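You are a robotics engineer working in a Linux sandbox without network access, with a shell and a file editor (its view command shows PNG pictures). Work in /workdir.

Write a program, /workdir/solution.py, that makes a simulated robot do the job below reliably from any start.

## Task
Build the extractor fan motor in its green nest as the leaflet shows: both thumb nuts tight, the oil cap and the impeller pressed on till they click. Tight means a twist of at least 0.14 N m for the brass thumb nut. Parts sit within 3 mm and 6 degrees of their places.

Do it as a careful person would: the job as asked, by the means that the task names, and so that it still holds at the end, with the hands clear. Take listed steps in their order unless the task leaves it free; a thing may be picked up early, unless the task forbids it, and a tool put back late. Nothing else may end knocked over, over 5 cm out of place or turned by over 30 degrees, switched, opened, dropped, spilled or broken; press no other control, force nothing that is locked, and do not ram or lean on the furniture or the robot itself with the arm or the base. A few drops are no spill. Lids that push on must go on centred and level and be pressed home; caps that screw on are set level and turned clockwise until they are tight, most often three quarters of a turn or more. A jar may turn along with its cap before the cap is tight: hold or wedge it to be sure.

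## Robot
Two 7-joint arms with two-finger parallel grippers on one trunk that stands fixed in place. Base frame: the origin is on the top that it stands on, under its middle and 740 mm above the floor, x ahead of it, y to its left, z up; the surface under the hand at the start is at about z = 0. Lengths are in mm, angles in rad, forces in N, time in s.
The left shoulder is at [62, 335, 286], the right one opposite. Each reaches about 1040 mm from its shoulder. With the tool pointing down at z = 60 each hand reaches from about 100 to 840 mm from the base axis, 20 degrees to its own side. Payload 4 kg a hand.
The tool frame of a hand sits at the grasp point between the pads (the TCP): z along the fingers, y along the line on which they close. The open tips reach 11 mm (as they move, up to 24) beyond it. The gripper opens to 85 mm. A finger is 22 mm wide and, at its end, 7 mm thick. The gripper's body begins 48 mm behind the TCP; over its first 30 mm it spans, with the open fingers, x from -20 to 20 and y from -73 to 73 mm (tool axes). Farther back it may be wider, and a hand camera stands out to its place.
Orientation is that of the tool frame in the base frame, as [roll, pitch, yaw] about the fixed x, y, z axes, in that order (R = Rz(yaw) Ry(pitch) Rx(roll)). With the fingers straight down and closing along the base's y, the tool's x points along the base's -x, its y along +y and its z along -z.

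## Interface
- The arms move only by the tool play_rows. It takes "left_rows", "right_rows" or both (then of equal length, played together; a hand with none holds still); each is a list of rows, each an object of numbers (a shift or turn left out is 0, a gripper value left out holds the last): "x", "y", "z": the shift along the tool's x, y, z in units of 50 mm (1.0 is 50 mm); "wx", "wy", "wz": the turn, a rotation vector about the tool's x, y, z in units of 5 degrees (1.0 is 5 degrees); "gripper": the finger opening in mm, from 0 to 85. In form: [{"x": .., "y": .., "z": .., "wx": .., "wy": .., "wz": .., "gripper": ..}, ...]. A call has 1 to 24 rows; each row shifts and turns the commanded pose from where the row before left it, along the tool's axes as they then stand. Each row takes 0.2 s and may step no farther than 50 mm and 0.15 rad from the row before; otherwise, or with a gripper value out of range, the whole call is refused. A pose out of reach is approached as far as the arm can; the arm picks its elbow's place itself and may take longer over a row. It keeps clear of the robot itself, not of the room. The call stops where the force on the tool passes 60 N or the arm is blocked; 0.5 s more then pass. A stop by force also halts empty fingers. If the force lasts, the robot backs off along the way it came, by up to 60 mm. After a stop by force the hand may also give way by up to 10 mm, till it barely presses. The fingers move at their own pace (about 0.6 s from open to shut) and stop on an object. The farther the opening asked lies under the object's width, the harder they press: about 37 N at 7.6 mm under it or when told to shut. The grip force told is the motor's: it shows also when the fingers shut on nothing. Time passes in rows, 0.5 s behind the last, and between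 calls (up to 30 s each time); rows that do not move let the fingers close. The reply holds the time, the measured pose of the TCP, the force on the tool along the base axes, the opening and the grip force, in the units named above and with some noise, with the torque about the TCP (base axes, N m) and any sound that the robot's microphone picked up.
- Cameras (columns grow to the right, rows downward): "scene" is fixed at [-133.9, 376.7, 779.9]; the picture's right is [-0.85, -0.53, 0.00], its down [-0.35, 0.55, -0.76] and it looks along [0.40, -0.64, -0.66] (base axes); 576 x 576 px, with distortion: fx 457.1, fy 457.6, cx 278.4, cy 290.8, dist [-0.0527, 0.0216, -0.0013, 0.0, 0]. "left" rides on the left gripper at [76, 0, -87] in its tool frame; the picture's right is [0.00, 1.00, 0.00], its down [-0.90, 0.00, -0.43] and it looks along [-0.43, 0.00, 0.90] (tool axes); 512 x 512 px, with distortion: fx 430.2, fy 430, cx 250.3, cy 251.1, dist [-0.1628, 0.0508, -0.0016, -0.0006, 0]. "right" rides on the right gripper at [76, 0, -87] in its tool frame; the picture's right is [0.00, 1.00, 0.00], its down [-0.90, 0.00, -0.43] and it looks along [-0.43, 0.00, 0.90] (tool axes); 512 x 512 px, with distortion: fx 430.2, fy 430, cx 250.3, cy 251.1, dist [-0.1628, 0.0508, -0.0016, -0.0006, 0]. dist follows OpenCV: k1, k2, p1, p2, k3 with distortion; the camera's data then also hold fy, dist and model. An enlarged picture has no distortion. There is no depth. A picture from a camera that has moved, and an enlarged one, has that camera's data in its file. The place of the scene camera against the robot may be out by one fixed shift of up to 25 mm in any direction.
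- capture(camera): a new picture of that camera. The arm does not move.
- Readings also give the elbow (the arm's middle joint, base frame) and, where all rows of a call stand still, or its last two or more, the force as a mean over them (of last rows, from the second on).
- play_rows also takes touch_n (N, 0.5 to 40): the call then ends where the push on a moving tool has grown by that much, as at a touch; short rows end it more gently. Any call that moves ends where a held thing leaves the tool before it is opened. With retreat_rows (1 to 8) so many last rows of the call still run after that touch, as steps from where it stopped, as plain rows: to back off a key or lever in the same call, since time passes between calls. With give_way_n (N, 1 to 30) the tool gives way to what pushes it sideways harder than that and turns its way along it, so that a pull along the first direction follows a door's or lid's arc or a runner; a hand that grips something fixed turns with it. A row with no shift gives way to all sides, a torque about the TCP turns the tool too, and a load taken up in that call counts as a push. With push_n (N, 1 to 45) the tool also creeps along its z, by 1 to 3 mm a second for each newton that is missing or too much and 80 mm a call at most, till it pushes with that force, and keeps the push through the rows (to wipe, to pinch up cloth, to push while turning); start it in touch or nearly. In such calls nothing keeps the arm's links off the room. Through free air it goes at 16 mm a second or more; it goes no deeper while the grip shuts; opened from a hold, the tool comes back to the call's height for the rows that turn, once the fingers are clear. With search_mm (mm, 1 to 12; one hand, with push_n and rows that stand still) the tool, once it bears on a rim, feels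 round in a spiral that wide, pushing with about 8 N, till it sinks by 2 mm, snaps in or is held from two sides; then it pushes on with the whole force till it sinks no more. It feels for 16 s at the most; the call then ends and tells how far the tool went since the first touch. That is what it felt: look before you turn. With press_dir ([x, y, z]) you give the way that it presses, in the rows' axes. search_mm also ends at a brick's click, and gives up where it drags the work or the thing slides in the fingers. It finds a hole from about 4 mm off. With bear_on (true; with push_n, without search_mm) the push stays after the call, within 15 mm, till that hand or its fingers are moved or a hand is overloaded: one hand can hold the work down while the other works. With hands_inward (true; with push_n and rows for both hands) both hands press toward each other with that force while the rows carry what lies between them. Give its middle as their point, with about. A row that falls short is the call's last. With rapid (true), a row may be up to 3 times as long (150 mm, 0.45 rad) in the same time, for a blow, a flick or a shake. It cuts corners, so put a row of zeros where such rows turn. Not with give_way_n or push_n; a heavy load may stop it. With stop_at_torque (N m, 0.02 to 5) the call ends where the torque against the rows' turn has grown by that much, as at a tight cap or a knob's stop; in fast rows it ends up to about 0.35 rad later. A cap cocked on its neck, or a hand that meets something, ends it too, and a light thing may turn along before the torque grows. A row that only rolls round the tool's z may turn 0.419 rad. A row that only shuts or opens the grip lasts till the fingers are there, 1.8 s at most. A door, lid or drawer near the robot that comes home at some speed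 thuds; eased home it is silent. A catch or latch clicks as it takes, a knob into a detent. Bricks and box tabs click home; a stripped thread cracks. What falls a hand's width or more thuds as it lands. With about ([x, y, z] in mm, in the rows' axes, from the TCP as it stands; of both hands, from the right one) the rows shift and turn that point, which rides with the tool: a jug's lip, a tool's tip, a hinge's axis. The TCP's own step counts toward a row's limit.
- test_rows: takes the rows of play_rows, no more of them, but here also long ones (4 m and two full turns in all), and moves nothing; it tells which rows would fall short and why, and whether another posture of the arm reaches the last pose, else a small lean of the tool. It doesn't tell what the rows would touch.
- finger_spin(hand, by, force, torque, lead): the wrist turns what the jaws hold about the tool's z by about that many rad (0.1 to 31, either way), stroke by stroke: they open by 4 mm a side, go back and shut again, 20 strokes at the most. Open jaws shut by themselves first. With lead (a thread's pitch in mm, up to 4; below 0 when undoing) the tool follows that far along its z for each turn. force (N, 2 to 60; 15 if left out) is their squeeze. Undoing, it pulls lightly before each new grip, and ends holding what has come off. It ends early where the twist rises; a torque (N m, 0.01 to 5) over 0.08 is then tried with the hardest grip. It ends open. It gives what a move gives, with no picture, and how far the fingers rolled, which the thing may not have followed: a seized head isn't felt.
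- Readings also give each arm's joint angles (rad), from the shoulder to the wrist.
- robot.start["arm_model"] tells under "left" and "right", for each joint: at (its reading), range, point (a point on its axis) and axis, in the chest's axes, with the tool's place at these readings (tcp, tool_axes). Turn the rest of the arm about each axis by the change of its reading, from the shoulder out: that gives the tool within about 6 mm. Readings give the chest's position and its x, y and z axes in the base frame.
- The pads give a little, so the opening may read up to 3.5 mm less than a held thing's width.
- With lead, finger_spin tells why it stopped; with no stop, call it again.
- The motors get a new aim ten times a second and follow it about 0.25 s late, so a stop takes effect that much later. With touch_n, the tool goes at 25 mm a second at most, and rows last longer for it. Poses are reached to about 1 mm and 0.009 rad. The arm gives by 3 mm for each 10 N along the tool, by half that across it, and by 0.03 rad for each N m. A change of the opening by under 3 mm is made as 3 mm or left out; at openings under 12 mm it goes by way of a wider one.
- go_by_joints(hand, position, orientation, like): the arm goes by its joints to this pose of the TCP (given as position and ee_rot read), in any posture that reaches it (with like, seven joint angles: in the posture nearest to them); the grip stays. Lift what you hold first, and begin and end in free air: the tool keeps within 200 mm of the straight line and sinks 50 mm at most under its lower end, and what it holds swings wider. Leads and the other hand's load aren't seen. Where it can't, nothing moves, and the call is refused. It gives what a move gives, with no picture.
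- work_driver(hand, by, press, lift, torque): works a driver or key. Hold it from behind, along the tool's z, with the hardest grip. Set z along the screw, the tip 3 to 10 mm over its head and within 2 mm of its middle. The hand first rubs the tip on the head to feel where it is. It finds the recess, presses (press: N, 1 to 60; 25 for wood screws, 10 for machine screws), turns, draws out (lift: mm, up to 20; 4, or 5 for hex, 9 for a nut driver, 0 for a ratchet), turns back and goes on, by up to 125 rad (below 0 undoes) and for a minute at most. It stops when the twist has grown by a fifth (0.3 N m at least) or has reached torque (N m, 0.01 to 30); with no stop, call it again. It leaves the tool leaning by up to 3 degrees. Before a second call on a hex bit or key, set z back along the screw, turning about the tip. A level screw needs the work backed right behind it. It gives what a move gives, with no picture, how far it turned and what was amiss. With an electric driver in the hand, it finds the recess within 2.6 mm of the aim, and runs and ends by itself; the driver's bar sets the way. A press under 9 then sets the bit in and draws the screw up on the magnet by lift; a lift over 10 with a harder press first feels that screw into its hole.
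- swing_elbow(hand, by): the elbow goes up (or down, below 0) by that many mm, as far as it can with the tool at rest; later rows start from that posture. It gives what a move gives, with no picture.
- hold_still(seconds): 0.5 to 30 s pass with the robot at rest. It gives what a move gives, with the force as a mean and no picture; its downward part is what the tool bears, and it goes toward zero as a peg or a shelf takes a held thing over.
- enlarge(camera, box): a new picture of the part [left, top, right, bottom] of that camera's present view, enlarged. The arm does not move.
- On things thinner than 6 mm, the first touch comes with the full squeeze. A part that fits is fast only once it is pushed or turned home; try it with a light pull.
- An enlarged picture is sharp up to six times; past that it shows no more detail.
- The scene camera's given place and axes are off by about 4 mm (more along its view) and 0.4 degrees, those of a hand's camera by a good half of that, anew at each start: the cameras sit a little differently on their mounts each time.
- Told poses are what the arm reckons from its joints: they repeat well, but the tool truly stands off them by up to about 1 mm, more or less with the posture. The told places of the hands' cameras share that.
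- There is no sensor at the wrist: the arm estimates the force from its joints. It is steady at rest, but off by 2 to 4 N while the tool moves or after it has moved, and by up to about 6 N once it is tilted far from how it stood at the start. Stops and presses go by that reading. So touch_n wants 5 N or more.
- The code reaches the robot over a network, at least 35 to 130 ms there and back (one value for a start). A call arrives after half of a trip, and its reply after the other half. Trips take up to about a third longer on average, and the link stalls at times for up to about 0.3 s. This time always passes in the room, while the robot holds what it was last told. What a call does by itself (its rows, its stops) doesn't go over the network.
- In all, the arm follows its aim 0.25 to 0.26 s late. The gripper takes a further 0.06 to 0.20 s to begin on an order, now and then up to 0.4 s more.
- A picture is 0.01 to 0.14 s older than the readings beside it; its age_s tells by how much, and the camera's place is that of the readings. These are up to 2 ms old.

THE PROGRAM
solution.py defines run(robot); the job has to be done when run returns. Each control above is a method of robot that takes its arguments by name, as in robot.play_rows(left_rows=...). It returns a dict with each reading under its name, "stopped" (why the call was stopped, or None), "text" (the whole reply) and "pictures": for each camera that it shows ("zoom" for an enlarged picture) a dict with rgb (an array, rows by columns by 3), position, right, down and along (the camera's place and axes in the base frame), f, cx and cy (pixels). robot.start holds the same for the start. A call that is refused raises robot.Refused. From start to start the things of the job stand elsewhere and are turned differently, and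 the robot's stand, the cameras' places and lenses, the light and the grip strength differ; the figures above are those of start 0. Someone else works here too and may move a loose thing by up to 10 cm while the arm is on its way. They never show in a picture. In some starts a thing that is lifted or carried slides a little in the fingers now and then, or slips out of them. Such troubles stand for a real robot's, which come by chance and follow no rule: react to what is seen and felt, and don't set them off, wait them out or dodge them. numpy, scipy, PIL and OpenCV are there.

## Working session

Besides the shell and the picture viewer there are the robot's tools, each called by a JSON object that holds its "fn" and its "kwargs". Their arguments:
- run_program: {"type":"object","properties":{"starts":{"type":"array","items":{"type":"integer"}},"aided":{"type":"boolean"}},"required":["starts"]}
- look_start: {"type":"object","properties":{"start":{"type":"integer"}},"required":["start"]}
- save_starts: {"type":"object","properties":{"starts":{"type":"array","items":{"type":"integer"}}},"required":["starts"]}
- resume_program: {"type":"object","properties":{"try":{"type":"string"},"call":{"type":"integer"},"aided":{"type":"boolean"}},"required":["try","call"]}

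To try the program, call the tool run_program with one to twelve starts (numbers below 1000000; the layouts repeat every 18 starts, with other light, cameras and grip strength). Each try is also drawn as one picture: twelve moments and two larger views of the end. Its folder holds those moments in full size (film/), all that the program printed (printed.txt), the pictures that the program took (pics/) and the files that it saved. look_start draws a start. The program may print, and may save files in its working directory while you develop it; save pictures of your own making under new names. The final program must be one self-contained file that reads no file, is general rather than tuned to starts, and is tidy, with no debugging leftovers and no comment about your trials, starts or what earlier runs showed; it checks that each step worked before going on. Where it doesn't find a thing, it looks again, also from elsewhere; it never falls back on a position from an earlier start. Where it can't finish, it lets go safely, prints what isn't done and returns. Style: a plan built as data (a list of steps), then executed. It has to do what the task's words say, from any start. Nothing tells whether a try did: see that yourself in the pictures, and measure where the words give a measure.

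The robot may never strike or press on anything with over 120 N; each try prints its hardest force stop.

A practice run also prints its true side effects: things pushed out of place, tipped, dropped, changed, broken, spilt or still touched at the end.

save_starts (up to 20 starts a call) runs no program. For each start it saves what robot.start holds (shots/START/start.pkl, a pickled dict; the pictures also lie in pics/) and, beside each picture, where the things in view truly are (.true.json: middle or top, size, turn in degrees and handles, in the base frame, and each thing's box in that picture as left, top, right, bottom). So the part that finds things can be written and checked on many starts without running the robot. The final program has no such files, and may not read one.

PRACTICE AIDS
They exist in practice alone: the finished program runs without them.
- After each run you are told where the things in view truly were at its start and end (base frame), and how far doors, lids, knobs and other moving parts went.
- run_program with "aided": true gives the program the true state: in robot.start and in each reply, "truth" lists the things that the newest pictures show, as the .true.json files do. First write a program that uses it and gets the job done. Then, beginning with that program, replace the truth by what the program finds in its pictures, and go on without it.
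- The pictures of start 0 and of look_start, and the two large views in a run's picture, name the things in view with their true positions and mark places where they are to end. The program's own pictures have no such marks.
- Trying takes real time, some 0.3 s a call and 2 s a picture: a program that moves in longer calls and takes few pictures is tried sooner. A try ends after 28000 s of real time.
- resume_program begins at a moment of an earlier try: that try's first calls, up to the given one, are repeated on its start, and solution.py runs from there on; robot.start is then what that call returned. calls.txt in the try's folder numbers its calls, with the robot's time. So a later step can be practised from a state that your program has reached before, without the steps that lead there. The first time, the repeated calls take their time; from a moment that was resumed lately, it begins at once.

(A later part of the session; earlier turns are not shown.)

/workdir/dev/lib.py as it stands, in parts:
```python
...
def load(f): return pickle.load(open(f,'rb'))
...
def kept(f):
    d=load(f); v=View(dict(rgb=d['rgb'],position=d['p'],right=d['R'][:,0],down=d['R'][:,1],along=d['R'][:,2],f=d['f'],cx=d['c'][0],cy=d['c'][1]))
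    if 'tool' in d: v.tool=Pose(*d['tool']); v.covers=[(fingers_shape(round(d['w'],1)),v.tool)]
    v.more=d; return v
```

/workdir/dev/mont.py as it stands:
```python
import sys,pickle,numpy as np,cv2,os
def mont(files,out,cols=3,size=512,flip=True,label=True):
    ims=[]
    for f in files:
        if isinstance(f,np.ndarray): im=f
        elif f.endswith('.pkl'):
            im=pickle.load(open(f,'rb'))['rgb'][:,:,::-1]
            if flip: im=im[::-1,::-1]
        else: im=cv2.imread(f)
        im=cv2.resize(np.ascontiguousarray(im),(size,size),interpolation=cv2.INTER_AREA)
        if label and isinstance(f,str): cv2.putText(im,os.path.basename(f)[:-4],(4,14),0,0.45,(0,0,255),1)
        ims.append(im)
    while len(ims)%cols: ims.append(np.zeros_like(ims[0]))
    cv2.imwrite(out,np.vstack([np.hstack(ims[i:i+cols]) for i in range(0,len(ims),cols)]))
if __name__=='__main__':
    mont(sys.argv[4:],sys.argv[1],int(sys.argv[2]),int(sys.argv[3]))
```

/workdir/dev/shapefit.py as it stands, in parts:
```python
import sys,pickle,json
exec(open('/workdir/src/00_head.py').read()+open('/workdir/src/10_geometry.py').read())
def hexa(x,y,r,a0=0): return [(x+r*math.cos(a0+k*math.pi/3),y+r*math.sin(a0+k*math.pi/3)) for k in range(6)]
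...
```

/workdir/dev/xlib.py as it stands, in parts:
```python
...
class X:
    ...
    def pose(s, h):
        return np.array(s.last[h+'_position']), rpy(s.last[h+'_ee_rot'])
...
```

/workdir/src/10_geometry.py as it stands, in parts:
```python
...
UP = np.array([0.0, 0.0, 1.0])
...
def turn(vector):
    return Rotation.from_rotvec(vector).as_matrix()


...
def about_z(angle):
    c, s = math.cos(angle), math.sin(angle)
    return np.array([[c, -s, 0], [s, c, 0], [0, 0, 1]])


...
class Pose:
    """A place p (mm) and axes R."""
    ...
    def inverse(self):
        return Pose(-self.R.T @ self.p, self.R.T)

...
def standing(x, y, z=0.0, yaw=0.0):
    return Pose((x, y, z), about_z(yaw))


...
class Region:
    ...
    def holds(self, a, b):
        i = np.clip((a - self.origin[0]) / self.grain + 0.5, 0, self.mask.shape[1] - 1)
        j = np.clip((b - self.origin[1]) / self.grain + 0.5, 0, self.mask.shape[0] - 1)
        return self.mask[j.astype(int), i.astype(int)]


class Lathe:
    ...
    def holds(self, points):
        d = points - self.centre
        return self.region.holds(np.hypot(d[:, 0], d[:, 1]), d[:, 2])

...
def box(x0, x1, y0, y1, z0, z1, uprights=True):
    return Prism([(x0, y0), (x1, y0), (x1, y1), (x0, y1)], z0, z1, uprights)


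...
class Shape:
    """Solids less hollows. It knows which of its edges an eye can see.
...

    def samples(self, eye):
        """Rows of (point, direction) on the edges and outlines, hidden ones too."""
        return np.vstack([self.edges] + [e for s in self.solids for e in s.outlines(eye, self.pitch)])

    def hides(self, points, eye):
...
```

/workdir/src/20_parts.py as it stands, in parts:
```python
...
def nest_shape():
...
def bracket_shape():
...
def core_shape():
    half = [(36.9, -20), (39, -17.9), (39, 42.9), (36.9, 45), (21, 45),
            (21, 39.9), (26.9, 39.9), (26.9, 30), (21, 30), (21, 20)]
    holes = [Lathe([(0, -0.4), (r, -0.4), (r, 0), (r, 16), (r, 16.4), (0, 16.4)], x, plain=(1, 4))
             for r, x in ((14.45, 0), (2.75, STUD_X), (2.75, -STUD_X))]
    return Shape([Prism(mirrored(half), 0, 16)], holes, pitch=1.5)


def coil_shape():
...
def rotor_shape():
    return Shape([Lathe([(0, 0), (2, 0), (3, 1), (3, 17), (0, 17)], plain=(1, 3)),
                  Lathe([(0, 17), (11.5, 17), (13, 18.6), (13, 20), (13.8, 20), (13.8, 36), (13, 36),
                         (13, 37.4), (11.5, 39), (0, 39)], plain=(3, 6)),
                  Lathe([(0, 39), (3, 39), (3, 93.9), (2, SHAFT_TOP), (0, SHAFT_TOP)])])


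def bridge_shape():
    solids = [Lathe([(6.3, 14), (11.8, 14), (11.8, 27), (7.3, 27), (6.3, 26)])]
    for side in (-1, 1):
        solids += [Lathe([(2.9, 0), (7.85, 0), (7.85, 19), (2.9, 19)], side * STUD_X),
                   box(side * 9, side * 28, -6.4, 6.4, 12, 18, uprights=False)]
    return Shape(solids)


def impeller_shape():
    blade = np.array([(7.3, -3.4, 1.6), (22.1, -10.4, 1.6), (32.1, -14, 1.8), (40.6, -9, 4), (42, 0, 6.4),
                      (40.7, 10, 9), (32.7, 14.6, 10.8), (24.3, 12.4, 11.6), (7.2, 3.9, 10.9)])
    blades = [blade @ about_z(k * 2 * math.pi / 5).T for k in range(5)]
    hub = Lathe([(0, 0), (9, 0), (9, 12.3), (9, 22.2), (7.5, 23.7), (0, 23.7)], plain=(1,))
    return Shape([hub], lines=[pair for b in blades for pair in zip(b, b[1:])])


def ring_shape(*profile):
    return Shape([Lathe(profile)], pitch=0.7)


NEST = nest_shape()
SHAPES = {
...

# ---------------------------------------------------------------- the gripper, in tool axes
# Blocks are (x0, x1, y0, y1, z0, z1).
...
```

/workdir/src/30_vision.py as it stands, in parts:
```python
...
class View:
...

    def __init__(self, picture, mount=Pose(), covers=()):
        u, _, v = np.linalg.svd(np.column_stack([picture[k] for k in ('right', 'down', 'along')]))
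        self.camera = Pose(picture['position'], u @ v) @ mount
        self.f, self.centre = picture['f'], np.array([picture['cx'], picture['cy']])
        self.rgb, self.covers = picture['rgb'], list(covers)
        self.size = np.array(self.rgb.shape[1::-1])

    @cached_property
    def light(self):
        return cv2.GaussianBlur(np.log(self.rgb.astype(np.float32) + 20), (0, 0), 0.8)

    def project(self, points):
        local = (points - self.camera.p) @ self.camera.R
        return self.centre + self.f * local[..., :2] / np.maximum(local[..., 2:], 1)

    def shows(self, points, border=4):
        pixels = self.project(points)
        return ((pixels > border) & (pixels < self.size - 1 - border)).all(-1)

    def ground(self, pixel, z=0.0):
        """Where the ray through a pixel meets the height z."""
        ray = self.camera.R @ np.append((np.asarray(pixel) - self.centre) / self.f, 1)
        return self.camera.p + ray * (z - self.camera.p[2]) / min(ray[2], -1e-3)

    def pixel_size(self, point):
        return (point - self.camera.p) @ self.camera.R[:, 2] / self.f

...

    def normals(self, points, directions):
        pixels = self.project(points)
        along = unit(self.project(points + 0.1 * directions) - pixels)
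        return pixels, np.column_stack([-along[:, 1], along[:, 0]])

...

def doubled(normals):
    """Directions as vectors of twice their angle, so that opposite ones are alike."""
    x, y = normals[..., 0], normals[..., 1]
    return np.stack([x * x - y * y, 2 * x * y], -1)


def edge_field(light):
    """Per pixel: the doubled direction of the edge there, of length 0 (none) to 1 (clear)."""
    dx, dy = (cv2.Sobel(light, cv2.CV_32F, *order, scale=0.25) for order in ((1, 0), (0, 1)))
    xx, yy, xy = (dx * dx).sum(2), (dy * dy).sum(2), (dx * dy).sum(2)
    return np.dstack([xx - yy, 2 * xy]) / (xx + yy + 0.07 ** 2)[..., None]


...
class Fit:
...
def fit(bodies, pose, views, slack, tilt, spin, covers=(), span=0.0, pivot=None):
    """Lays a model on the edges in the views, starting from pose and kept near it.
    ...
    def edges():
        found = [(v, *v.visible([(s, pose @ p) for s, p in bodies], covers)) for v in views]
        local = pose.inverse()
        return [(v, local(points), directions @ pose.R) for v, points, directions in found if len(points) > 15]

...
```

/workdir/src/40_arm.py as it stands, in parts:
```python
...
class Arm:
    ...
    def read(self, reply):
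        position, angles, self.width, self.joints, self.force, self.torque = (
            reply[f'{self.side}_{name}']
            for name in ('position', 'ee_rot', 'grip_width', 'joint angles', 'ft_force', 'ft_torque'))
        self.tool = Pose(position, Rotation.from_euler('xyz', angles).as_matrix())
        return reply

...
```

View /workdir/tmp/m.png

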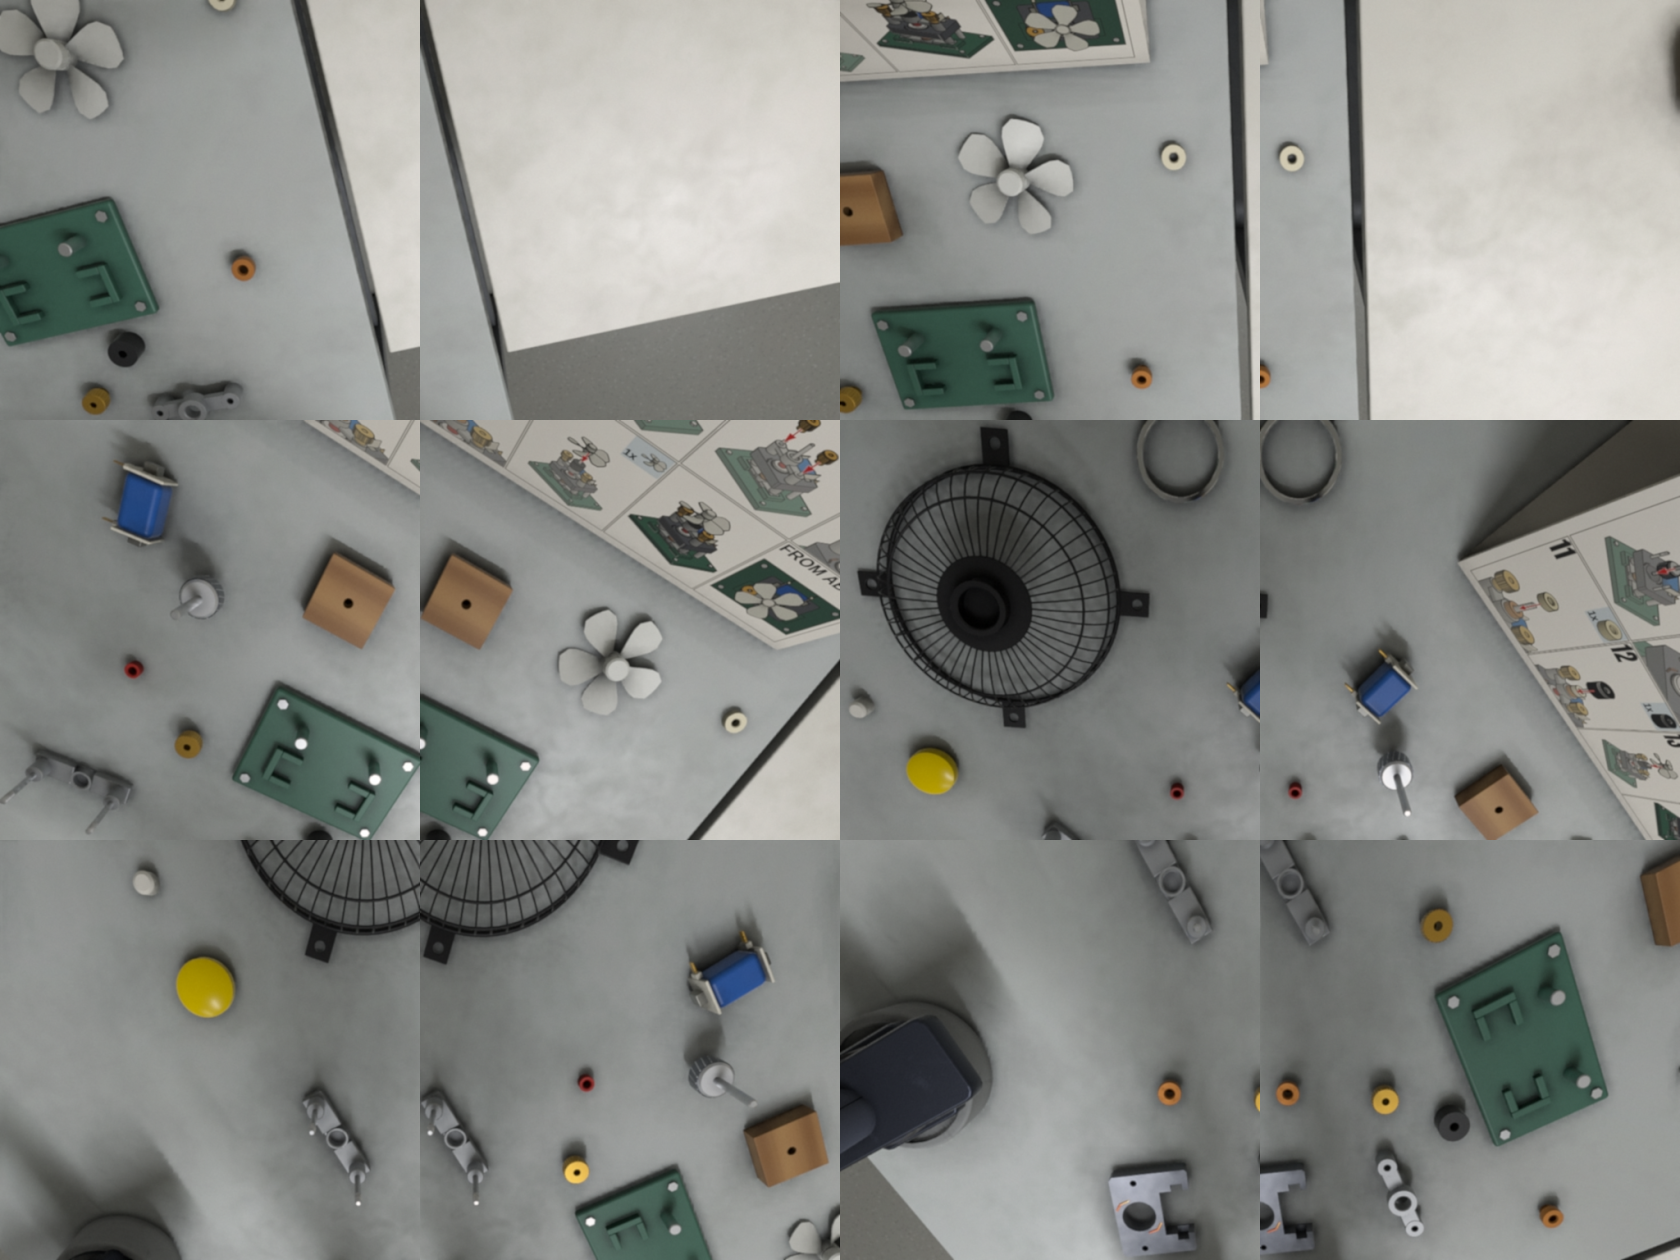

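```bash
cd /workdir; python3 - <<'E'
p='src/20_parts.py'; s=open(p).read()
i=s.index('NEST = nest_shape()'); j=s.index('# ---------------------------------------------------------------- the gripper')
s=s[:i]+'''@dataclass(eq=False)
class Grip:
    """Pads close on a width round point, along across (None: any way square to the axis); tips go bite beyond it."""
    point: tuple
    width: float
    bite: float
    across: tuple = None


@dataclass(eq=False)
class Kind:
    """folds counts the like positions round the axis (0: round); tint is the range of red over green and of
    green over blue (as logarithms) and of brightness against the table; falls are its other ways to lie."""
    name: str
    shape: Shape
    folds: int
    tint: tuple
    grips: tuple = ()
    falls: tuple = ()
    count: int = 1

    def resting(self, fall):
        axes = turn([fall, 0, 0])
        middle = axes @ self.shape.middle
        return Pose((-middle[0], -middle[1], -(self.shape.edges[:, :3] @ axes[2]).min()) if fall else (0, 0, 0), axes)


ANY = ((-9, 9), (-9, 9), (-9, 9))
SIDE, OVER = math.pi / 2, math.pi
X, Y = (1, 0, 0), (0, 1, 0)

NEST = Kind('nest', nest_shape(), 1, ANY)
BLOCK = Kind('rotor block', Shape([box(-25, 25, -25, 25, 0, 20)], pitch=1.5), 4, ANY)
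BRACKET = Kind('studded bracket', bracket_shape(), 2, ANY,
               (Grip((0, 0, 6), 17.9, 4, Y), Grip((0, 0, 5), 79.2, 3, X)), (SIDE,))
CORE = Kind('stator core', core_shape(), 1, ANY, (Grip((0, 0, 9), 40, 6, Y), Grip((0, 10, 9), 78, 6, X)))
COIL = Kind('field coil', coil_shape(), 1, ANY, (Grip((0, 0, 29), 39.8, 4.8, X),), (SIDE,))
ROTOR = Kind('rotor', rotor_shape(), 0, ANY, (Grip((0, 0, 62), 6, 10),), (SIDE,))
BRIDGE = Kind('bridge bracket', bridge_shape(), 2, ANY,
              (Grip((0, 0, 21.5), 23.6, 5.5), Grip((0, 0, 11), 79.7, 5, X)), (SIDE, OVER))
IMPELLER = Kind('impeller', impeller_shape(), 5, ANY, (Grip((0, 0, 18), 18, 4.5),), (OVER,))
BUSH = Kind('bronze bush', ring_shape((3.25, 0), (5.1, 0), (6.05, 1), (6.05, 8.8), (8.95, 8.8), (8.95, 16.4),
                                      (8.65, 16.7), (4.45, 16.7), (3.25, 15.5)),
            0, ANY, (Grip((0, 0, 13), 17.9, 3.2),), (SIDE, OVER), 2)
SPACER = Kind('shaft spacer', ring_shape((3.3, 0), (5.7, 0), (6, 0.3), (6, 9.7), (5.7, 10), (4.15, 10), (3.3, 9.2)),
              0, ANY, (Grip((0, 0, 6), 12, 4),), (SIDE,))
FELT = Kind('felt ring', ring_shape((3.4, 0), (8.5, 0), (8.8, 0.3), (8.8, 7.5), (8.5, 7.8), (4.25, 7.8), (3.4, 7)),
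            0, ANY, (Grip((0, 0, 4.5), 17.6, 2.8),), (SIDE,))
NUT = Kind('thumb nut', ring_shape((2.6, 0), (6, 0), (6, 8), (10, 8), (10, 19.3), (9.4, 19.9), (3.1, 19.9), (2.6, 19.4)),
           0, ANY, (Grip((0, 0, 15), 20, 4.5),), (SIDE, OVER), 2)
CAP = Kind('oil cap', ring_shape((3.6, 0), (12.4, 0), (12.4, 18.45), (12.1, 18.75), (3.9, 18.75), (3.6, 18.45)),
           0, ANY, (Grip((0, 0, 12.5), 24.8, 5.5),), (SIDE,))
KINDS = (NEST, BLOCK, CORE, IMPELLER, COIL, BRACKET, BRIDGE, ROTOR, CAP, NUT, BUSH, FELT, SPACER)


'''+s[j:]
open(p,'w').write(s)
p='src/30_vision.py'; s=open(p).read()
s=s.replace('''    def normals(self, points, directions):''','''    def silhouette(self, shape, pose):
        """A mask of the picture's part that the shape's solids take up."""
        mask = np.zeros(self.rgb.shape[:2], np.uint8)
        for points in shape.lumps:
            cv2.fillConvexPoly(mask, cv2.convexHull(np.round(self.project(pose(points))).astype(np.int32)), 1)
        return mask

    def tint(self, shape, pose):
        """Red over green, green over blue and brightness of a thing against the table around it."""
        inside = self.silhouette(shape, pose)
        away = cv2.distanceTransform(1 - inside, cv2.DIST_L2, 3) * self.pixel_size(pose.p)
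        own = cv2.erode(inside, np.ones((3, 3), np.uint8)) > 0
        around = (away > 6) & (away < 30) & (np.ptp(self.light, axis=2) < 0.3)
        if own.sum() < 10 or around.sum() < 10:
            return np.zeros(3)
        r, g, b = np.median(self.light[own], axis=0) - np.median(self.light[around], axis=0)
        return np.array([r - g, g - b, g])

    def normals(self, points, directions):''')
open(p,'w').write(s)
p='src/10_geometry.py'; s=open(p).read()
s=s.replace('''    def samples(self, eye):''','''    @cached_property
    def lumps(self):
        """Point sets whose convex hulls make up the shape, roughly."""
        lumps = [np.vstack(solid.edges(3.0))[:, :3] for solid in self.bulk]
        return lumps + ([np.reshape(self.lines, (-1, 3))] if self.lines else [])

    def samples(self, eye):''')
open(p,'w').write(s)
E
cat > src/35_finding.py <<'E'


# ---------------------------------------------------------------- finding things on the table

@dataclass(eq=False)
class Thing:
    kind: Kind
    pose: Pose

    @property
    def body(self):
        return self.kind.shape, self.pose

    @property
    def middle(self):
        return self.pose(self.kind.shape.middle)


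@lru_cache(maxsize=None)
def template(kind, fall):
    """Some of the level edges that show from above when the thing rests in that way: points and headings."""
    rest, shape, found = kind.resting(fall), kind.shape, []
    for k in range(3):
        eye = rest.inverse()(about_z(0.4 + k * 2.1) @ [150, 0, 420])
        samples = shape.samples(eye)
        samples = samples[~shape.hides(samples[:, :3], eye) & ~shape.holds(samples[:, :3])]
        found.append(np.hstack([rest(samples[:, :3]), samples[:, 3:] @ rest.R.T]))
    found = np.vstack(found)
    found = found[np.abs(found[:, 5]) < 0.6]
    found = found[np.random.default_rng(0).permutation(len(found))[:90]]
    return found[:, :3], np.arctan2(found[:, 4], found[:, 3])


class Chart:
    """The edges of some views from above, laid over each other on level planes. Rows run along x."""
    CELL, FINE, LEVEL, RIM = 1.5, 0.75, 4.0, 56

    def __init__(self, views):
        self.views = views
        corners = [np.array([view.ground(pixel * view.size)[:2] for pixel in np.ndindex(2, 2)]) for view in views]
        self.origin = np.vstack(corners).min(0) - self.RIM * self.CELL
        self.cells = (np.ptp(np.vstack(corners), axis=0) / self.CELL).astype(int) + 2 * self.RIM
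        self.plans = [self.plan(view, outline) for view, outline in zip(views, corners)]
        self.layers = {}

    def plan(self, view, outline):
        """A view's edges as if its camera looked straight down, and the ground point of their first cell."""
        low = outline.min(0)
        x, y = np.meshgrid(*(np.arange(a, b, self.FINE) for a, b in zip(low, outline.max(0))), indexing='ij')
        pixels = view.project(np.dstack([x, y, 0 * x])).astype(np.float32)
        light = cv2.remap(view.light, pixels, None, cv2.INTER_LINEAR, borderMode=cv2.BORDER_REPLICATE)
        shown = ((pixels > 2) & (pixels < view.size - 3)).all(-1)
        field = np.dstack([edge_field(light), np.ones(x.shape, np.float32)]) * shown[..., None]
        return cv2.GaussianBlur(field, (0, 0), 1.2), low

    def layer(self, level):
        if level not in self.layers:
            total = np.zeros((*self.cells, 3), np.float32)
            for view, (field, low) in zip(self.views, self.plans):
                eye = view.camera.p
                scale = eye[2] / (eye[2] - level * self.LEVEL)
                shift = (eye[:2] + (self.origin - eye[:2]) * scale - low) / self.FINE
                step = scale * self.CELL / self.FINE
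                total += cv2.warpAffine(field, np.array([[step, 0, shift[1]], [0, step, shift[0]]]), self.cells[::-1],
                                        flags=cv2.INTER_LINEAR | cv2.WARP_INVERSE_MAP)
            self.layers[level] = [total[..., k] / np.maximum(total[..., 2], 1) for k in (0, 1)]
        return self.layers[level]

    def proposals(self, kind, fall, number):
        """The poses at which the thing's level edges lie best on the chart's."""
        points, headings = template(kind, fall)
        folds = kind.folds if fall in (0, OVER) else 1
        turns = math.ceil(2 * math.pi * np.linalg.norm(points[:, :2], axis=1).mean() / 3.5 / folds) if folds else 1
        yaws = np.arange(turns) * 2 * math.pi / max(folds, 1) / turns
        h, w = self.cells - 2 * self.RIM
        top, top_yaw = np.zeros((h, w), np.float32), np.zeros((h, w), np.float32)
        for yaw in yaws:
            total = np.zeros((h, w), np.float32)
            cells = np.round((points @ about_z(yaw).T) / [self.CELL, self.CELL, self.LEVEL]).astype(int)
            for (i, j, level), heading in zip(cells + [self.RIM, self.RIM, 0], 2 * (headings + yaw)):
                for field, share in zip(self.layer(level), (math.cos(heading), -math.sin(heading))):
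                    cv2.scaleAdd(field[i:i + h, j:j + w], share, total, total)
            top_yaw[total > top] = yaw
            top = np.maximum(top, total)
        peaks = np.argwhere((top == cv2.dilate(top, np.ones((9, 9), np.uint8))) & (top > 0.03 * len(points)))
        peaks = peaks[np.argsort(-top[tuple(peaks.T)])[:number]]
        self.dbg = top[tuple(peaks.T)] / len(points)
        return [standing(*(self.origin + (peak + self.RIM) * self.CELL), 0, top_yaw[tuple(peak)]) @ kind.resting(fall)
                for peak in peaks]
E
cat >> dev/lib.py <<'E'
NAMES={'studded bracket':BRACKET,'bronze bush':BUSH,'stator core':CORE,'field coil':COIL,'small cage rotor':ROTOR,'shaft spacer':SPACER,'bridge bracket':BRIDGE,'felt oil ring':FELT,'brass thumb nut':NUT,'oil cap':CAP,'impeller':IMPELLER,'rotor block':BLOCK}
def truth(s):
    out=[]
    for f in glob.glob(f'/workdir/shots/{s%18}/pics/*.true.json'):
        for t in json.load(open(f))['things']:
            if t['name'] in NAMES and not any(np.linalg.norm(np.subtract(t['centre'],c))<3 for _,c in out): out.append((NAMES[t['name']],np.array(t['centre'])))
    b={0:(470,-105),1:(470,-105),8:(470,-105),9:(470,-105),15:(470,-105),5:(520,-355),10:(470,-505),11:(470,-305)}.get(s%18,(520,-255) if s%18 in(6,7,13,16) else (520,-155))
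    return out+[(NEST,np.array([b[0]-144+12.5,b[1]-51,17]))]
def survey(s):
    d=sorted(glob.glob(f'/workdir/runs/*_start{s}/sv0.pkl'))[-1][:-7]
    return [kept(f) for f in sorted(glob.glob(d+'sv*.pkl'))]
E
cd dev; cat > t8.py <<'E'
from lib import *
for s in map(int,sys.argv[1:]):
    V=survey(s); t=time.time(); C=Chart(V); T=truth(s); print('start',s,C.cells,round(time.time()-t,1))
    for k in KINDS:
        t=time.time(); P=C.proposals(k,0,30); dt=time.time()-t
        hit=[i for i,p in enumerate(P) if any(kk is k and np.linalg.norm((p(k.shape.middle)-c)[:2])<8 for kk,c in T)]
        print(f'{k.name:16s} {dt:.1f}s n={len(P)} hits',hit,'of',sum(kk is k for kk,_ in T),C.dbg[hit],'best other',C.dbg[[i for i in range(len(P)) if i not in hit][:2]])
E
python3 t8.py 8 16
```

```text
start 8 [719 822] 0.4
nest             1.0s n=30 hits [0, 1] of 1 [0.55 0.33] best other [0.28 0.27]
rotor block      0.1s n=30 hits [0] of 1 [0.7] best other [0.41 0.4 ]
stator core      0.5s n=30 hits [0] of 1 [0.53] best other [0.31 0.31]
impeller         0.2s n=30 hits [0] of 1 [0.56] best other [0.25 0.24]
field coil       0.4s n=30 hits [5] of 1 [0.38] best other [0.42 0.4 ]
studded bracket  0.3s n=30 hits [0] of 1 [0.46] best other [0.28 0.27]
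bridge bracket   0.2s n=30 hits [0] of 1 [0.39] best other [0.33 0.32]
rotor            0.1s n=30 hits [3] of 1 [0.36] best other [0.57 0.52]
oil cap          0.0s n=30 hits [1] of 1 [0.55] best other [0.57 0.52]
thumb nut        0.0s n=30 hits [0, 2] of 2 [0.71 0.62] best other [0.7  0.53]
bronze bush      0.0s n=30 hits [0, 1] of 2 [0.73 0.67] best other [0.53 0.52]
felt ring        0.0s n=30 hits [1] of 1 [0.64] best other [0.75 0.56]
shaft spacer     0.0s n=30 hits [0] of 1 [0.66] best other [0.63 0.5 ]
start 16 [722 812] 0.4
nest             1.0s n=30 hits [0, 1] of 1 [0.56 0.33] best other [0.26 0.26]
rotor block      0.1s n=30 hits [0] of 1 [0.63] best other [0.44 0.42]
stator core      0.5s n=30 hits [0] of 1 [0.45] best other [0.36 0.34]
impeller         0.2s n=30 hits [0] of 1 [0.49] best other [0.25 0.25]
field coil       0.4s n=30 hits [8, 11] of 1 [0.36 0.36] best other [0.43 0.43]
studded bracket  0.3s n=30 hits [3] of 1 [0.29] best other [0.3 0.3]
bridge bracket   0.2s n=30 hits [2] of 1 [0.4] best other [0.43 0.43]
rotor            0.1s n=30 hits [4] of 1 [0.35] best other [0.47 0.45]
oil cap          0.0s n=30 hits [1] of 1 [0.47] best other [0.49 0.46]
thumb nut        0.0s n=30 hits [0, 1] of 2 [0.59 0.58] best other [0.5  0.49]
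bronze bush      0.0s n=30 hits [0, 1] of 2 [0.64 0.63] best other [0.55 0.52]
felt ring        0.0s n=30 hits [0] of 1 [0.58] best other [0.56 0.51]
shaft spacer     0.0s n=30 hits [0] of 1 [0.7] best other [0.45 0.42]
```

```bash
cd /workdir/dev; cat > t9.py <<'E'
from lib import *
import collections
rec=collections.defaultdict(list)
def views_of(V,k,p,n=3):
    m=p(k.shape.middle); V=[v for v in V if v.shows(m,20)]
    return sorted(V,key=lambda v:-v.shows(p(k.shape.edges[::5,:3])).mean()+1e-4*np.linalg.norm(v.project(m)-256))[:n]
for s in (0,16,3,8,9,14,11,1,12):
    V=survey(s); C=Chart(V); T=truth(s)
    for k in KINDS:
        P=C.proposals(k,0,14); nf=0; got=set()
        for i,p in enumerate(P):
            m=p(k.shape.middle); d=[np.linalg.norm((m-c)[:2]) for _,c in T]; j=int(np.argmin(d))
            true=T[j][0] is k and d[j]<8
            if true and j in got: continue
            if not true:
                nf+=1
                if nf>3: continue
            W=views_of(V,k,p)
            if not W: continue
            t=time.time(); f=fit(k.shape,p,W,slack=(3,3,.5),tilt=.01,spin=.1); dt=time.time()-t
            tint=np.median([v.tint(k.shape,f.pose) for v in W],axis=0)
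            if true: got.add(j)
            rec[k.name].append((true,s,i,f.score,*tint,dt,T[j][0].name if d[j]<45 else '?',(f.pose(k.shape.middle)-T[j][1])[:2],len(W),m[:2]))
        miss=[c for j,(kk,c) in enumerate(T) if kk is k and j not in got]
        if miss: print('MISS',s,k.name,miss)
pickle.dump(rec,open('../tmp/rec.pkl','wb'))
for n,r in rec.items():
    A=np.array([x[2:8] for x in r if x[0]],float); E=np.array([x[9] for x in r if x[0]])
    print(f'{n:16s} rank<={A[:,0].max():.0f} lo',A[:,1:5].min(0),'hi',A[:,1:5].max(0),'t',A[:,5].mean().round(2),'err',np.abs(E).max().round(1))
    F=sorted([x for x in r if not x[0]],key=lambda x:-x[3])
    print('      false:',' '.join(f'{x[3]:.2f}{x[8][-6:]}' for x in F[:6]),'| free:',' '.join(f'{x[3]:.2f}@{x[1]}{x[11].round()}' for x in [x for x in F if x[8]=="?"][:3]))
E
time python3 t9.py
```

```text
MISS 0 field coil [array([  50., -160.,   17.])]
MISS 3 field coil [array([ 155., -247.,   17.])]
MISS 3 thumb nut [array([ 187., -330.,   10.])]
MISS 9 studded bracket [array([  73., -241.,   36.])]
MISS 9 thumb nut [array([ 147., -261.,   10.])]
MISS 1 felt ring [array([ 134., -310.,    4.])]
nest             rank<=0 lo [ 0.54 -0.28  0.08 -0.45] hi [ 0.64 -0.21  0.11 -0.37] t 0.07 err 2.3
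      false: 0.24nest 0.19? 0.19? 0.19nest 0.18? 0.18? | free: 0.19@11[364.   8.] 0.19@14[408. 144.] 0.18@9[360. 192.]
rotor block      rank<=0 lo [ 0.69  0.22  0.25 -0.34] hi [ 0.81  0.24  0.27 -0.28] t 0.02 err 2.8
      false: 0.49? 0.47? 0.45? 0.44? 0.42r core 0.39r core | free: 0.49@11[ 362. -314.] 0.47@11[-105.  -63.] 0.45@0[-99. -61.]
stator core      rank<=0 lo [ 0.54 -0.   -0.07 -0.47] hi [ 0.67  0.01 -0.04 -0.11] t 0.03 err 2.7
      false: 0.33? 0.31? 0.30? 0.30? 0.29? 0.24nest | free: 0.33@0[-69.  -4.] 0.31@11[-79.  -6.] 0.30@1[-77.  -1.]
impeller         rank<=0 lo [ 0.58  0.01  0.01 -0.02] hi [0.7  0.01 0.02 0.02] t 0.04 err 5.3
      false: 0.21? 0.20racket 0.20? 0.20? 0.20? 0.20? | free: 0.21@14[394. 221.] 0.20@12[392. 222.] 0.20@0[304. 291.]
field coil       rank<=13 lo [ 0.44 -0.38 -0.37 -0.48] hi [ 0.55 -0.1  -0.2  -0.4 ] t 0.03 err 2.5
      false: 0.61? 0.60? 0.55? 0.49? 0.48? 0.46? | free: 0.61@11[-83. -17.] 0.60@11[-79. -19.] 0.55@0[-65. -16.]
studded bracket  rank<=3 lo [ 0.46  0.   -0.02 -0.27] hi [ 0.58  0.01 -0.01 -0.13] t 0.04 err 2.9
      false: 0.30? 0.30? 0.29? 0.28racket 0.27? 0.25? | free: 0.30@16[-27.  29.] 0.30@3[ 219. -453.] 0.29@14[-19. -23.]
bridge bracket   rank<=11 lo [ 0.58  0.   -0.03 -0.18] hi [ 0.74  0.01 -0.01  0.21] t 0.03 err 2.1
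      false: 0.36? 0.31? 0.31? 0.30? 0.30? 0.27? | free: 0.36@12[-39. -25.] 0.31@16[-44.  28.] 0.31@14[-37. -23.]
rotor            rank<=8 lo [ 0.51  0.   -0.01 -0.2 ] hi [ 0.64  0.01 -0.   -0.07] t 0.03 err 3.0
      false: 0.38r core 0.35? 0.34il cap 0.33? 0.32? 0.31? | free: 0.35@11[342.  30.] 0.33@14[394. 179.] 0.32@3[394. 180.]
oil cap          rank<=1 lo [ 0.5   0.01 -0.03 -1.  ] hi [ 0.83  0.02 -0.02 -0.69] t 0.02 err 2.4
      false: 0.55racket 0.49racket 0.42? 0.36il cap 0.35mb nut 0.34r core | free: 0.42@14[392. 182.] 0.32@1[343. 235.] 0.32@12[395. 186.]
thumb nut        rank<=2 lo [ 0.5   0.03  0.33 -0.32] hi [0.78 0.23 0.67 0.45] t 0.02 err 3.3
      false: 0.49e bush 0.49? 0.49e bush 0.49e bush 0.48e bush 0.45e bush | free: 0.49@11[ 221. -552.] 0.33@16[394.  86.] 0.33@0[349. 230.]
bronze bush      rank<=1 lo [ 0.51  0.25  0.39 -0.53] hi [ 0.74  0.37  0.5  -0.04] t 0.02 err 3.0
      false: 0.68? 0.68t ring 0.53t ring 0.39mb nut 0.39mb nut 0.38racket | free: 0.68@11[ 219. -552.] 0.33@16[252.  97.] 0.30@3[393. 183.]
felt ring        rank<=1 lo [ 0.57 -0.01  0.06  0.11] hi [0.76 0.05 0.1  0.16] t 0.02 err 2.9
      false: 0.74e bush 0.71e bush 0.71e bush 0.62e bush 0.52racket 0.47e bush | free: 0.38@9[287. 155.] 0.33@8[286. 158.] 0.28@16[390.  88.]
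shaft spacer     rank<=0 lo [ 0.41  0.45  0.02 -1.32] hi [ 0.65  0.81  0.04 -0.82] t 0.02 err 2.9
      false: 0.43? 0.39? 0.33? 0.33racket 0.33? 0.31t ring | free: 0.43@9[197. 242.] 0.39@16[ 351. -245.] 0.33@14[247. 106.]
real	0m55.438s
user	0m59.707s
sys	0m0.780s
```

```bash
cd /workdir; python3 - <<'E'
p='src/20_parts.py'; s=open(p).read()
s=s.replace("ANY = ((-9, 9), (-9, 9), (-9, 9))\n","GREY = ((-0.07, 0.07), (-0.14, 0.07), (-0.8, 0.6))\n")
s=s.replace("nest_shape(), 1, ANY)","nest_shape(), 1, ((-0.6, -0.1), (0, 0.25), (-1, 0)))")
s=s.replace("pitch=1.5), 4, ANY)","pitch=1.5), 4, ((0.1, 0.4), (0.12, 0.45), (-0.7, 0.1)))")
s=s.replace("bracket_shape(), 2, ANY","bracket_shape(), 2, GREY").replace("core_shape(), 1, ANY","core_shape(), 1, GREY")
s=s.replace("coil_shape(), 1, ANY","coil_shape(), 1, ((-0.8, 0.02), (-0.8, -0.07), (-1, 0.2))").replace("rotor_shape(), 0, ANY","rotor_shape(), 0, GREY")
s=s.replace("bridge_shape(), 2, ANY","bridge_shape(), 2, GREY").replace("impeller_shape(), 5, ANY","impeller_shape(), 5, GREY")
s=s.replace("0, ANY, (Grip((0, 0, 13), 17.9","0, ((0.16, 0.6), (0.2, 0.8), (-0.9, 0.5)), (Grip((0, 0, 13), 17.9")
s=s.replace("0, ANY, (Grip((0, 0, 6), 12","0, ((0.3, 1.5), (-0.15, 0.17), (-1.8, -0.2)), (Grip((0, 0, 6), 12")
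s=s.replace("0, ANY, (Grip((0, 0, 4.5)","0, ((-0.05, 0.11), (0.025, 0.2), (-0.15, 0.5)), (Grip((0, 0, 4.5)")
s=s.replace("0, ANY, (Grip((0, 0, 15)","0, ((-0.02, 0.28), (0.22, 1.0), (-0.7, 0.7)), (Grip((0, 0, 15)")
s=s.replace("0, ANY, (Grip((0, 0, 12.5)","0, ((-0.1, 0.1), (-0.12, 0.1), (-1.8, -0.4)), (Grip((0, 0, 12.5)")
s=s.replace("KINDS = (NEST, BLOCK, CORE, IMPELLER, COIL, BRACKET, BRIDGE, ROTOR, CAP, NUT, BUSH, FELT, SPACER)","KINDS = (NEST, BLOCK, CORE, IMPELLER, COIL, BRACKET, BRIDGE, ROTOR, CAP, NUT, BUSH, FELT, SPACER)")
assert 'ANY' not in s
open(p,'w').write(s)
p='src/10_geometry.py'; s=open(p).read()
s=s.replace('''    def samples(self, eye):''','''    @cached_property
    def cloud(self):
        """Points on the edges and through the inside, for keeping clear of the shape."""
        grid = np.stack(np.meshgrid(*(np.arange(b - 0.2, a, -4.0) for a, b in zip(self.low, self.high))), -1).reshape(-1, 3)
        inner = [np.stack(np.meshgrid(*(np.linspace(a + 0.2, b - 0.2, 1 + math.ceil((b - a) / 6))
                                        for a, b in zip(s.low, s.high))), -1).reshape(-1, 3) for s in self.bulk]
        grid = np.vstack(inner + [self.samples(np.array([1e3, 0, 0]))[:, :3]])
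        points = np.vstack([grid[self.holds(grid)], self.samples(np.array([1e3, 0, 0]))[:, :3]])
        return points[np.unique(np.round(points / 1.8), axis=0, return_index=True)[1]]

    def samples(self, eye):''').replace('''        grid = np.stack(np.meshgrid(*(np.arange(b - 0.2, a, -4.0) for a, b in zip(self.low, self.high))), -1).reshape(-1, 3)
        inner = [''','''        inner = [''').replace('''        grid = np.vstack(inner + [self.samples(np.array([1e3, 0, 0]))[:, :3]])
''','''        grid = np.vstack(inner)
''')
open(p,'w').write(s)
p='src/35_finding.py'; s=open(p).read()
s=s.replace("        self.dbg = top[tuple(peaks.T)] / len(points)\n","")
s=s.replace('''        return self.pose(self.kind.shape.middle)
''','''        return self.pose(self.kind.shape.middle)

    @property
    def cloud(self):
        return self.pose(self.kind.shape.cloud)

    def overlaps(self, other):
        """Whether the two would have to run through each other."""
        if np.linalg.norm(self.middle - other.middle) > 140:
            return False
        mine, theirs = self.cloud, other.cloud
        if other.kind is NEST:
            return bool(other.kind.shape.holds(other.pose.inverse()(mine[mine[:, 2] > 10])).mean() > 0.1)
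        outline = cv2.convexHull(theirs[:, :2].astype(np.float32))
        return cv2.pointPolygonTest(outline, tuple(self.middle[:2]), True) > (-8 if other.kind is self.kind else 0)

    def views_of(self, views, share=0.6):
        """The views, three at most, that show the most of it."""
        shown = [(view.shows(self.cloud[::5]).mean(), view) for view in views]
        return [view for part, view in sorted(shown, key=lambda pair: -pair[0])[:3] if part >= share]

    def has_its_colour(self, views):
        tint = np.median([view.tint(*self.body) for view in views], axis=0)
        return all(low < value < high for value, (low, high) in zip(tint, self.kind.tint))
''')
s+='''

class Bench:
    """What is known of the table: the nest, the loose things, the parts built in and the open ground."""
    CELL, ORIGIN, CELLS = 4.0, np.array([-200.0, -1000.0]), (280, 440)
    SURE = 0.4

    def __init__(self):
        self.nest, self.loose, self.built = None, [], []
        self.open = np.zeros(self.CELLS, bool)
        self.ground = np.dstack([*(np.indices(self.CELLS) * self.CELL + self.ORIGIN[:, None, None]), np.zeros(self.CELLS)])
        self.heaps = np.zeros((0, 3))

    @property
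    def things(self):
        return [self.nest] * bool(self.nest) + self.built + self.loose

    def missing(self, kind):
        return kind.count - sum(thing.kind is kind for thing in self.things)

    def check(self, thing, views):
        """How well the views show the thing near its pose, and the better pose."""
        views = thing.views_of(views)
        if not views or not thing.has_its_colour(views):
            return Fit(thing.pose, 0.0)
        covers = [other.body for other in self.things if other is not thing and np.linalg.norm(other.middle - thing.middle) < 100]
        upright = thing.pose.tilt < 0.01
        return fit(thing.kind.shape, thing.pose, views, (3, 3, 0.5 if upright else 2), 0.01 if upright else 0.1, 0.1, covers)

    def update(self, views):
        """Forgets the things that the views no longer show, and looks in them for those not known."""
        self.loose = [thing for thing in self.loose
                      if not thing.views_of(views, 1.0) or self.check(thing, views).score > 0.8 * self.SURE]
        chart = Chart(views)
        found = [pair for kind in KINDS if self.missing(kind) for pair in self.candidates(chart, kind)]
        for _, thing in sorted(found, key=lambda pair: -pair[0]):
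            if self.missing(thing.kind) and not any(thing.overlaps(other) for other in self.things):
                if thing.kind is NEST:
                    self.nest = thing
                else:
                    self.loose.append(thing)
        self.map_ground(views)

    def candidates(self, chart, kind):
        """(merit, thing) for the places where a thing of this kind may lie; of two at one place the bigger wins."""
        for fall in (0, *kind.falls):
            tried = 0
            for pose in chart.proposals(kind, fall, 40):
                thing = Thing(kind, pose)
                if tried < 3 + 2 * kind.count and not any(thing.overlaps(other) for other in self.things):
                    seen = self.check(thing, chart.views)
                    tried += seen.score > 0
                    if seen.score > self.SURE:
                        size = np.ptp(kind.shape.edges[:, :2], axis=0).max()
                        yield seen.score + (size > 40) - 0.05 * bool(fall), Thing(kind, seen.pose)

    def map_ground(self, views):
        """Ground is open where some view shows it plain. The rest is taken for steep heaps."""
        covered, plain = np.zeros(self.CELLS, bool), np.zeros(self.CELLS, bool)
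        for view in views:
            busy = (np.linalg.norm(edge_field(view.light), axis=2) > 0.55).astype(np.uint8)
            for thing in self.things:
                if view.shows(thing.middle, -150):
                    busy[cv2.dilate(view.silhouette(*thing.body), disc(11)) > 0] = 0
            busy = cv2.morphologyEx(cv2.dilate(busy, disc(2)), cv2.MORPH_CLOSE, disc(30))
            shown = view.shows(self.ground)
            i, j = view.project(self.ground[shown]).astype(int).T
            covered |= shown
            plain[shown] |= busy[j, i] == 0
        self.open[covered] = plain[covered]
        depth = cv2.distanceTransform((~self.open).astype(np.uint8), cv2.DIST_L2, 5) * self.CELL
        tops = (self.ground + np.clip(1.6 * depth, 22, 290)[..., None] * UP)[::2, ::2]
        self.heaps = tops[(depth[::2, ::2] > 0) & (depth[::2, ::2] < 220)]
'''
open(p,'w').write(s)
p='src/30_vision.py'; s=open(p).read()
s=s.replace('''def doubled(normals):''','''def disc(radius):
    return cv2.getStructuringElement(cv2.MORPH_ELLIPSE, (2 * radius + 1, 2 * radius + 1))


def doubled(normals):''')
open(p,'w').write(s)
E
cd dev; cat >> lib.py <<'E'
def draw_bench(B):
    im=np.where(B.open[...,None],220,90).astype(np.uint8).repeat(3,2); im=cv2.resize(im,None,fx=3,fy=3,interpolation=cv2.INTER_NEAREST)
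    for t in B.things:
        c=((t.cloud[:,:2]-B.ORIGIN)/B.CELL*3+1).astype(int); im[c[:,0],c[:,1]]=(0,0,255) if t.pose.tilt<.2 else (255,0,0)
    return np.ascontiguousarray(im[::-1,::-1][90:780,350:1250])
def compare(B,s):
    T=truth(s); out=[]
    for t in B.things:
        d=min([np.linalg.norm((t.middle-c)[:2]) for k,c in T if k is t.kind]+[999])
        if d>6 or t.pose.tilt>.2: out.append(f'ODD {t.kind.name} {t.middle.round()} tilt {t.pose.tilt:.2f} d={d:.0f}')
    return out+[f'missing {k.name}' for k in KINDS if B.missing(k)]
E
cat > t10.py <<'E'
from lib import *
ims=[]
for s in map(int,sys.argv[1:]):
    V=survey(s); t=time.time(); B=Bench(); B.update(V); print(s,round(time.time()-t,1),compare(B,s)); ims.append(draw_bench(B))
mont(ims,'/workdir/tmp/m.png',3,600)
E
python3 t10.py 0 16 3 8 9 14 11 1 12
```

```text
0 28.1 ['ODD field coil [-85. -15.  17.] tilt 0.02 d=198']
16 24.9 []
3 26.6 ['ODD oil cap [ 230. -455.    9.] tilt 1.56 d=179']
8 28.9 []
9 29.5 ['missing studded bracket']
14 29.2 []
11 28.5 ['ODD studded bracket [  95. -226.   35.] tilt 0.01 d=999', 'ODD bridge bracket [-15.  31.  11.] tilt 1.52 d=395', 'ODD bronze bush [ 219. -552.    9.] tilt 0.01 d=382']
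1 30.0 ['missing felt ring']
12 28.4 ['missing rotor']/workdir/src/35_finding.py:28: RuntimeWarning: Mean of empty slice.
  return bool(other.kind.shape.holds(other.pose.inverse()(mine[mine[:, 2] > 10])).mean() > 0.1)
numpy/_core/_methods.py:144: RuntimeWarning: invalid value encountered in scalar divide
  ret = ret.dtype.type(ret / rcount)
```

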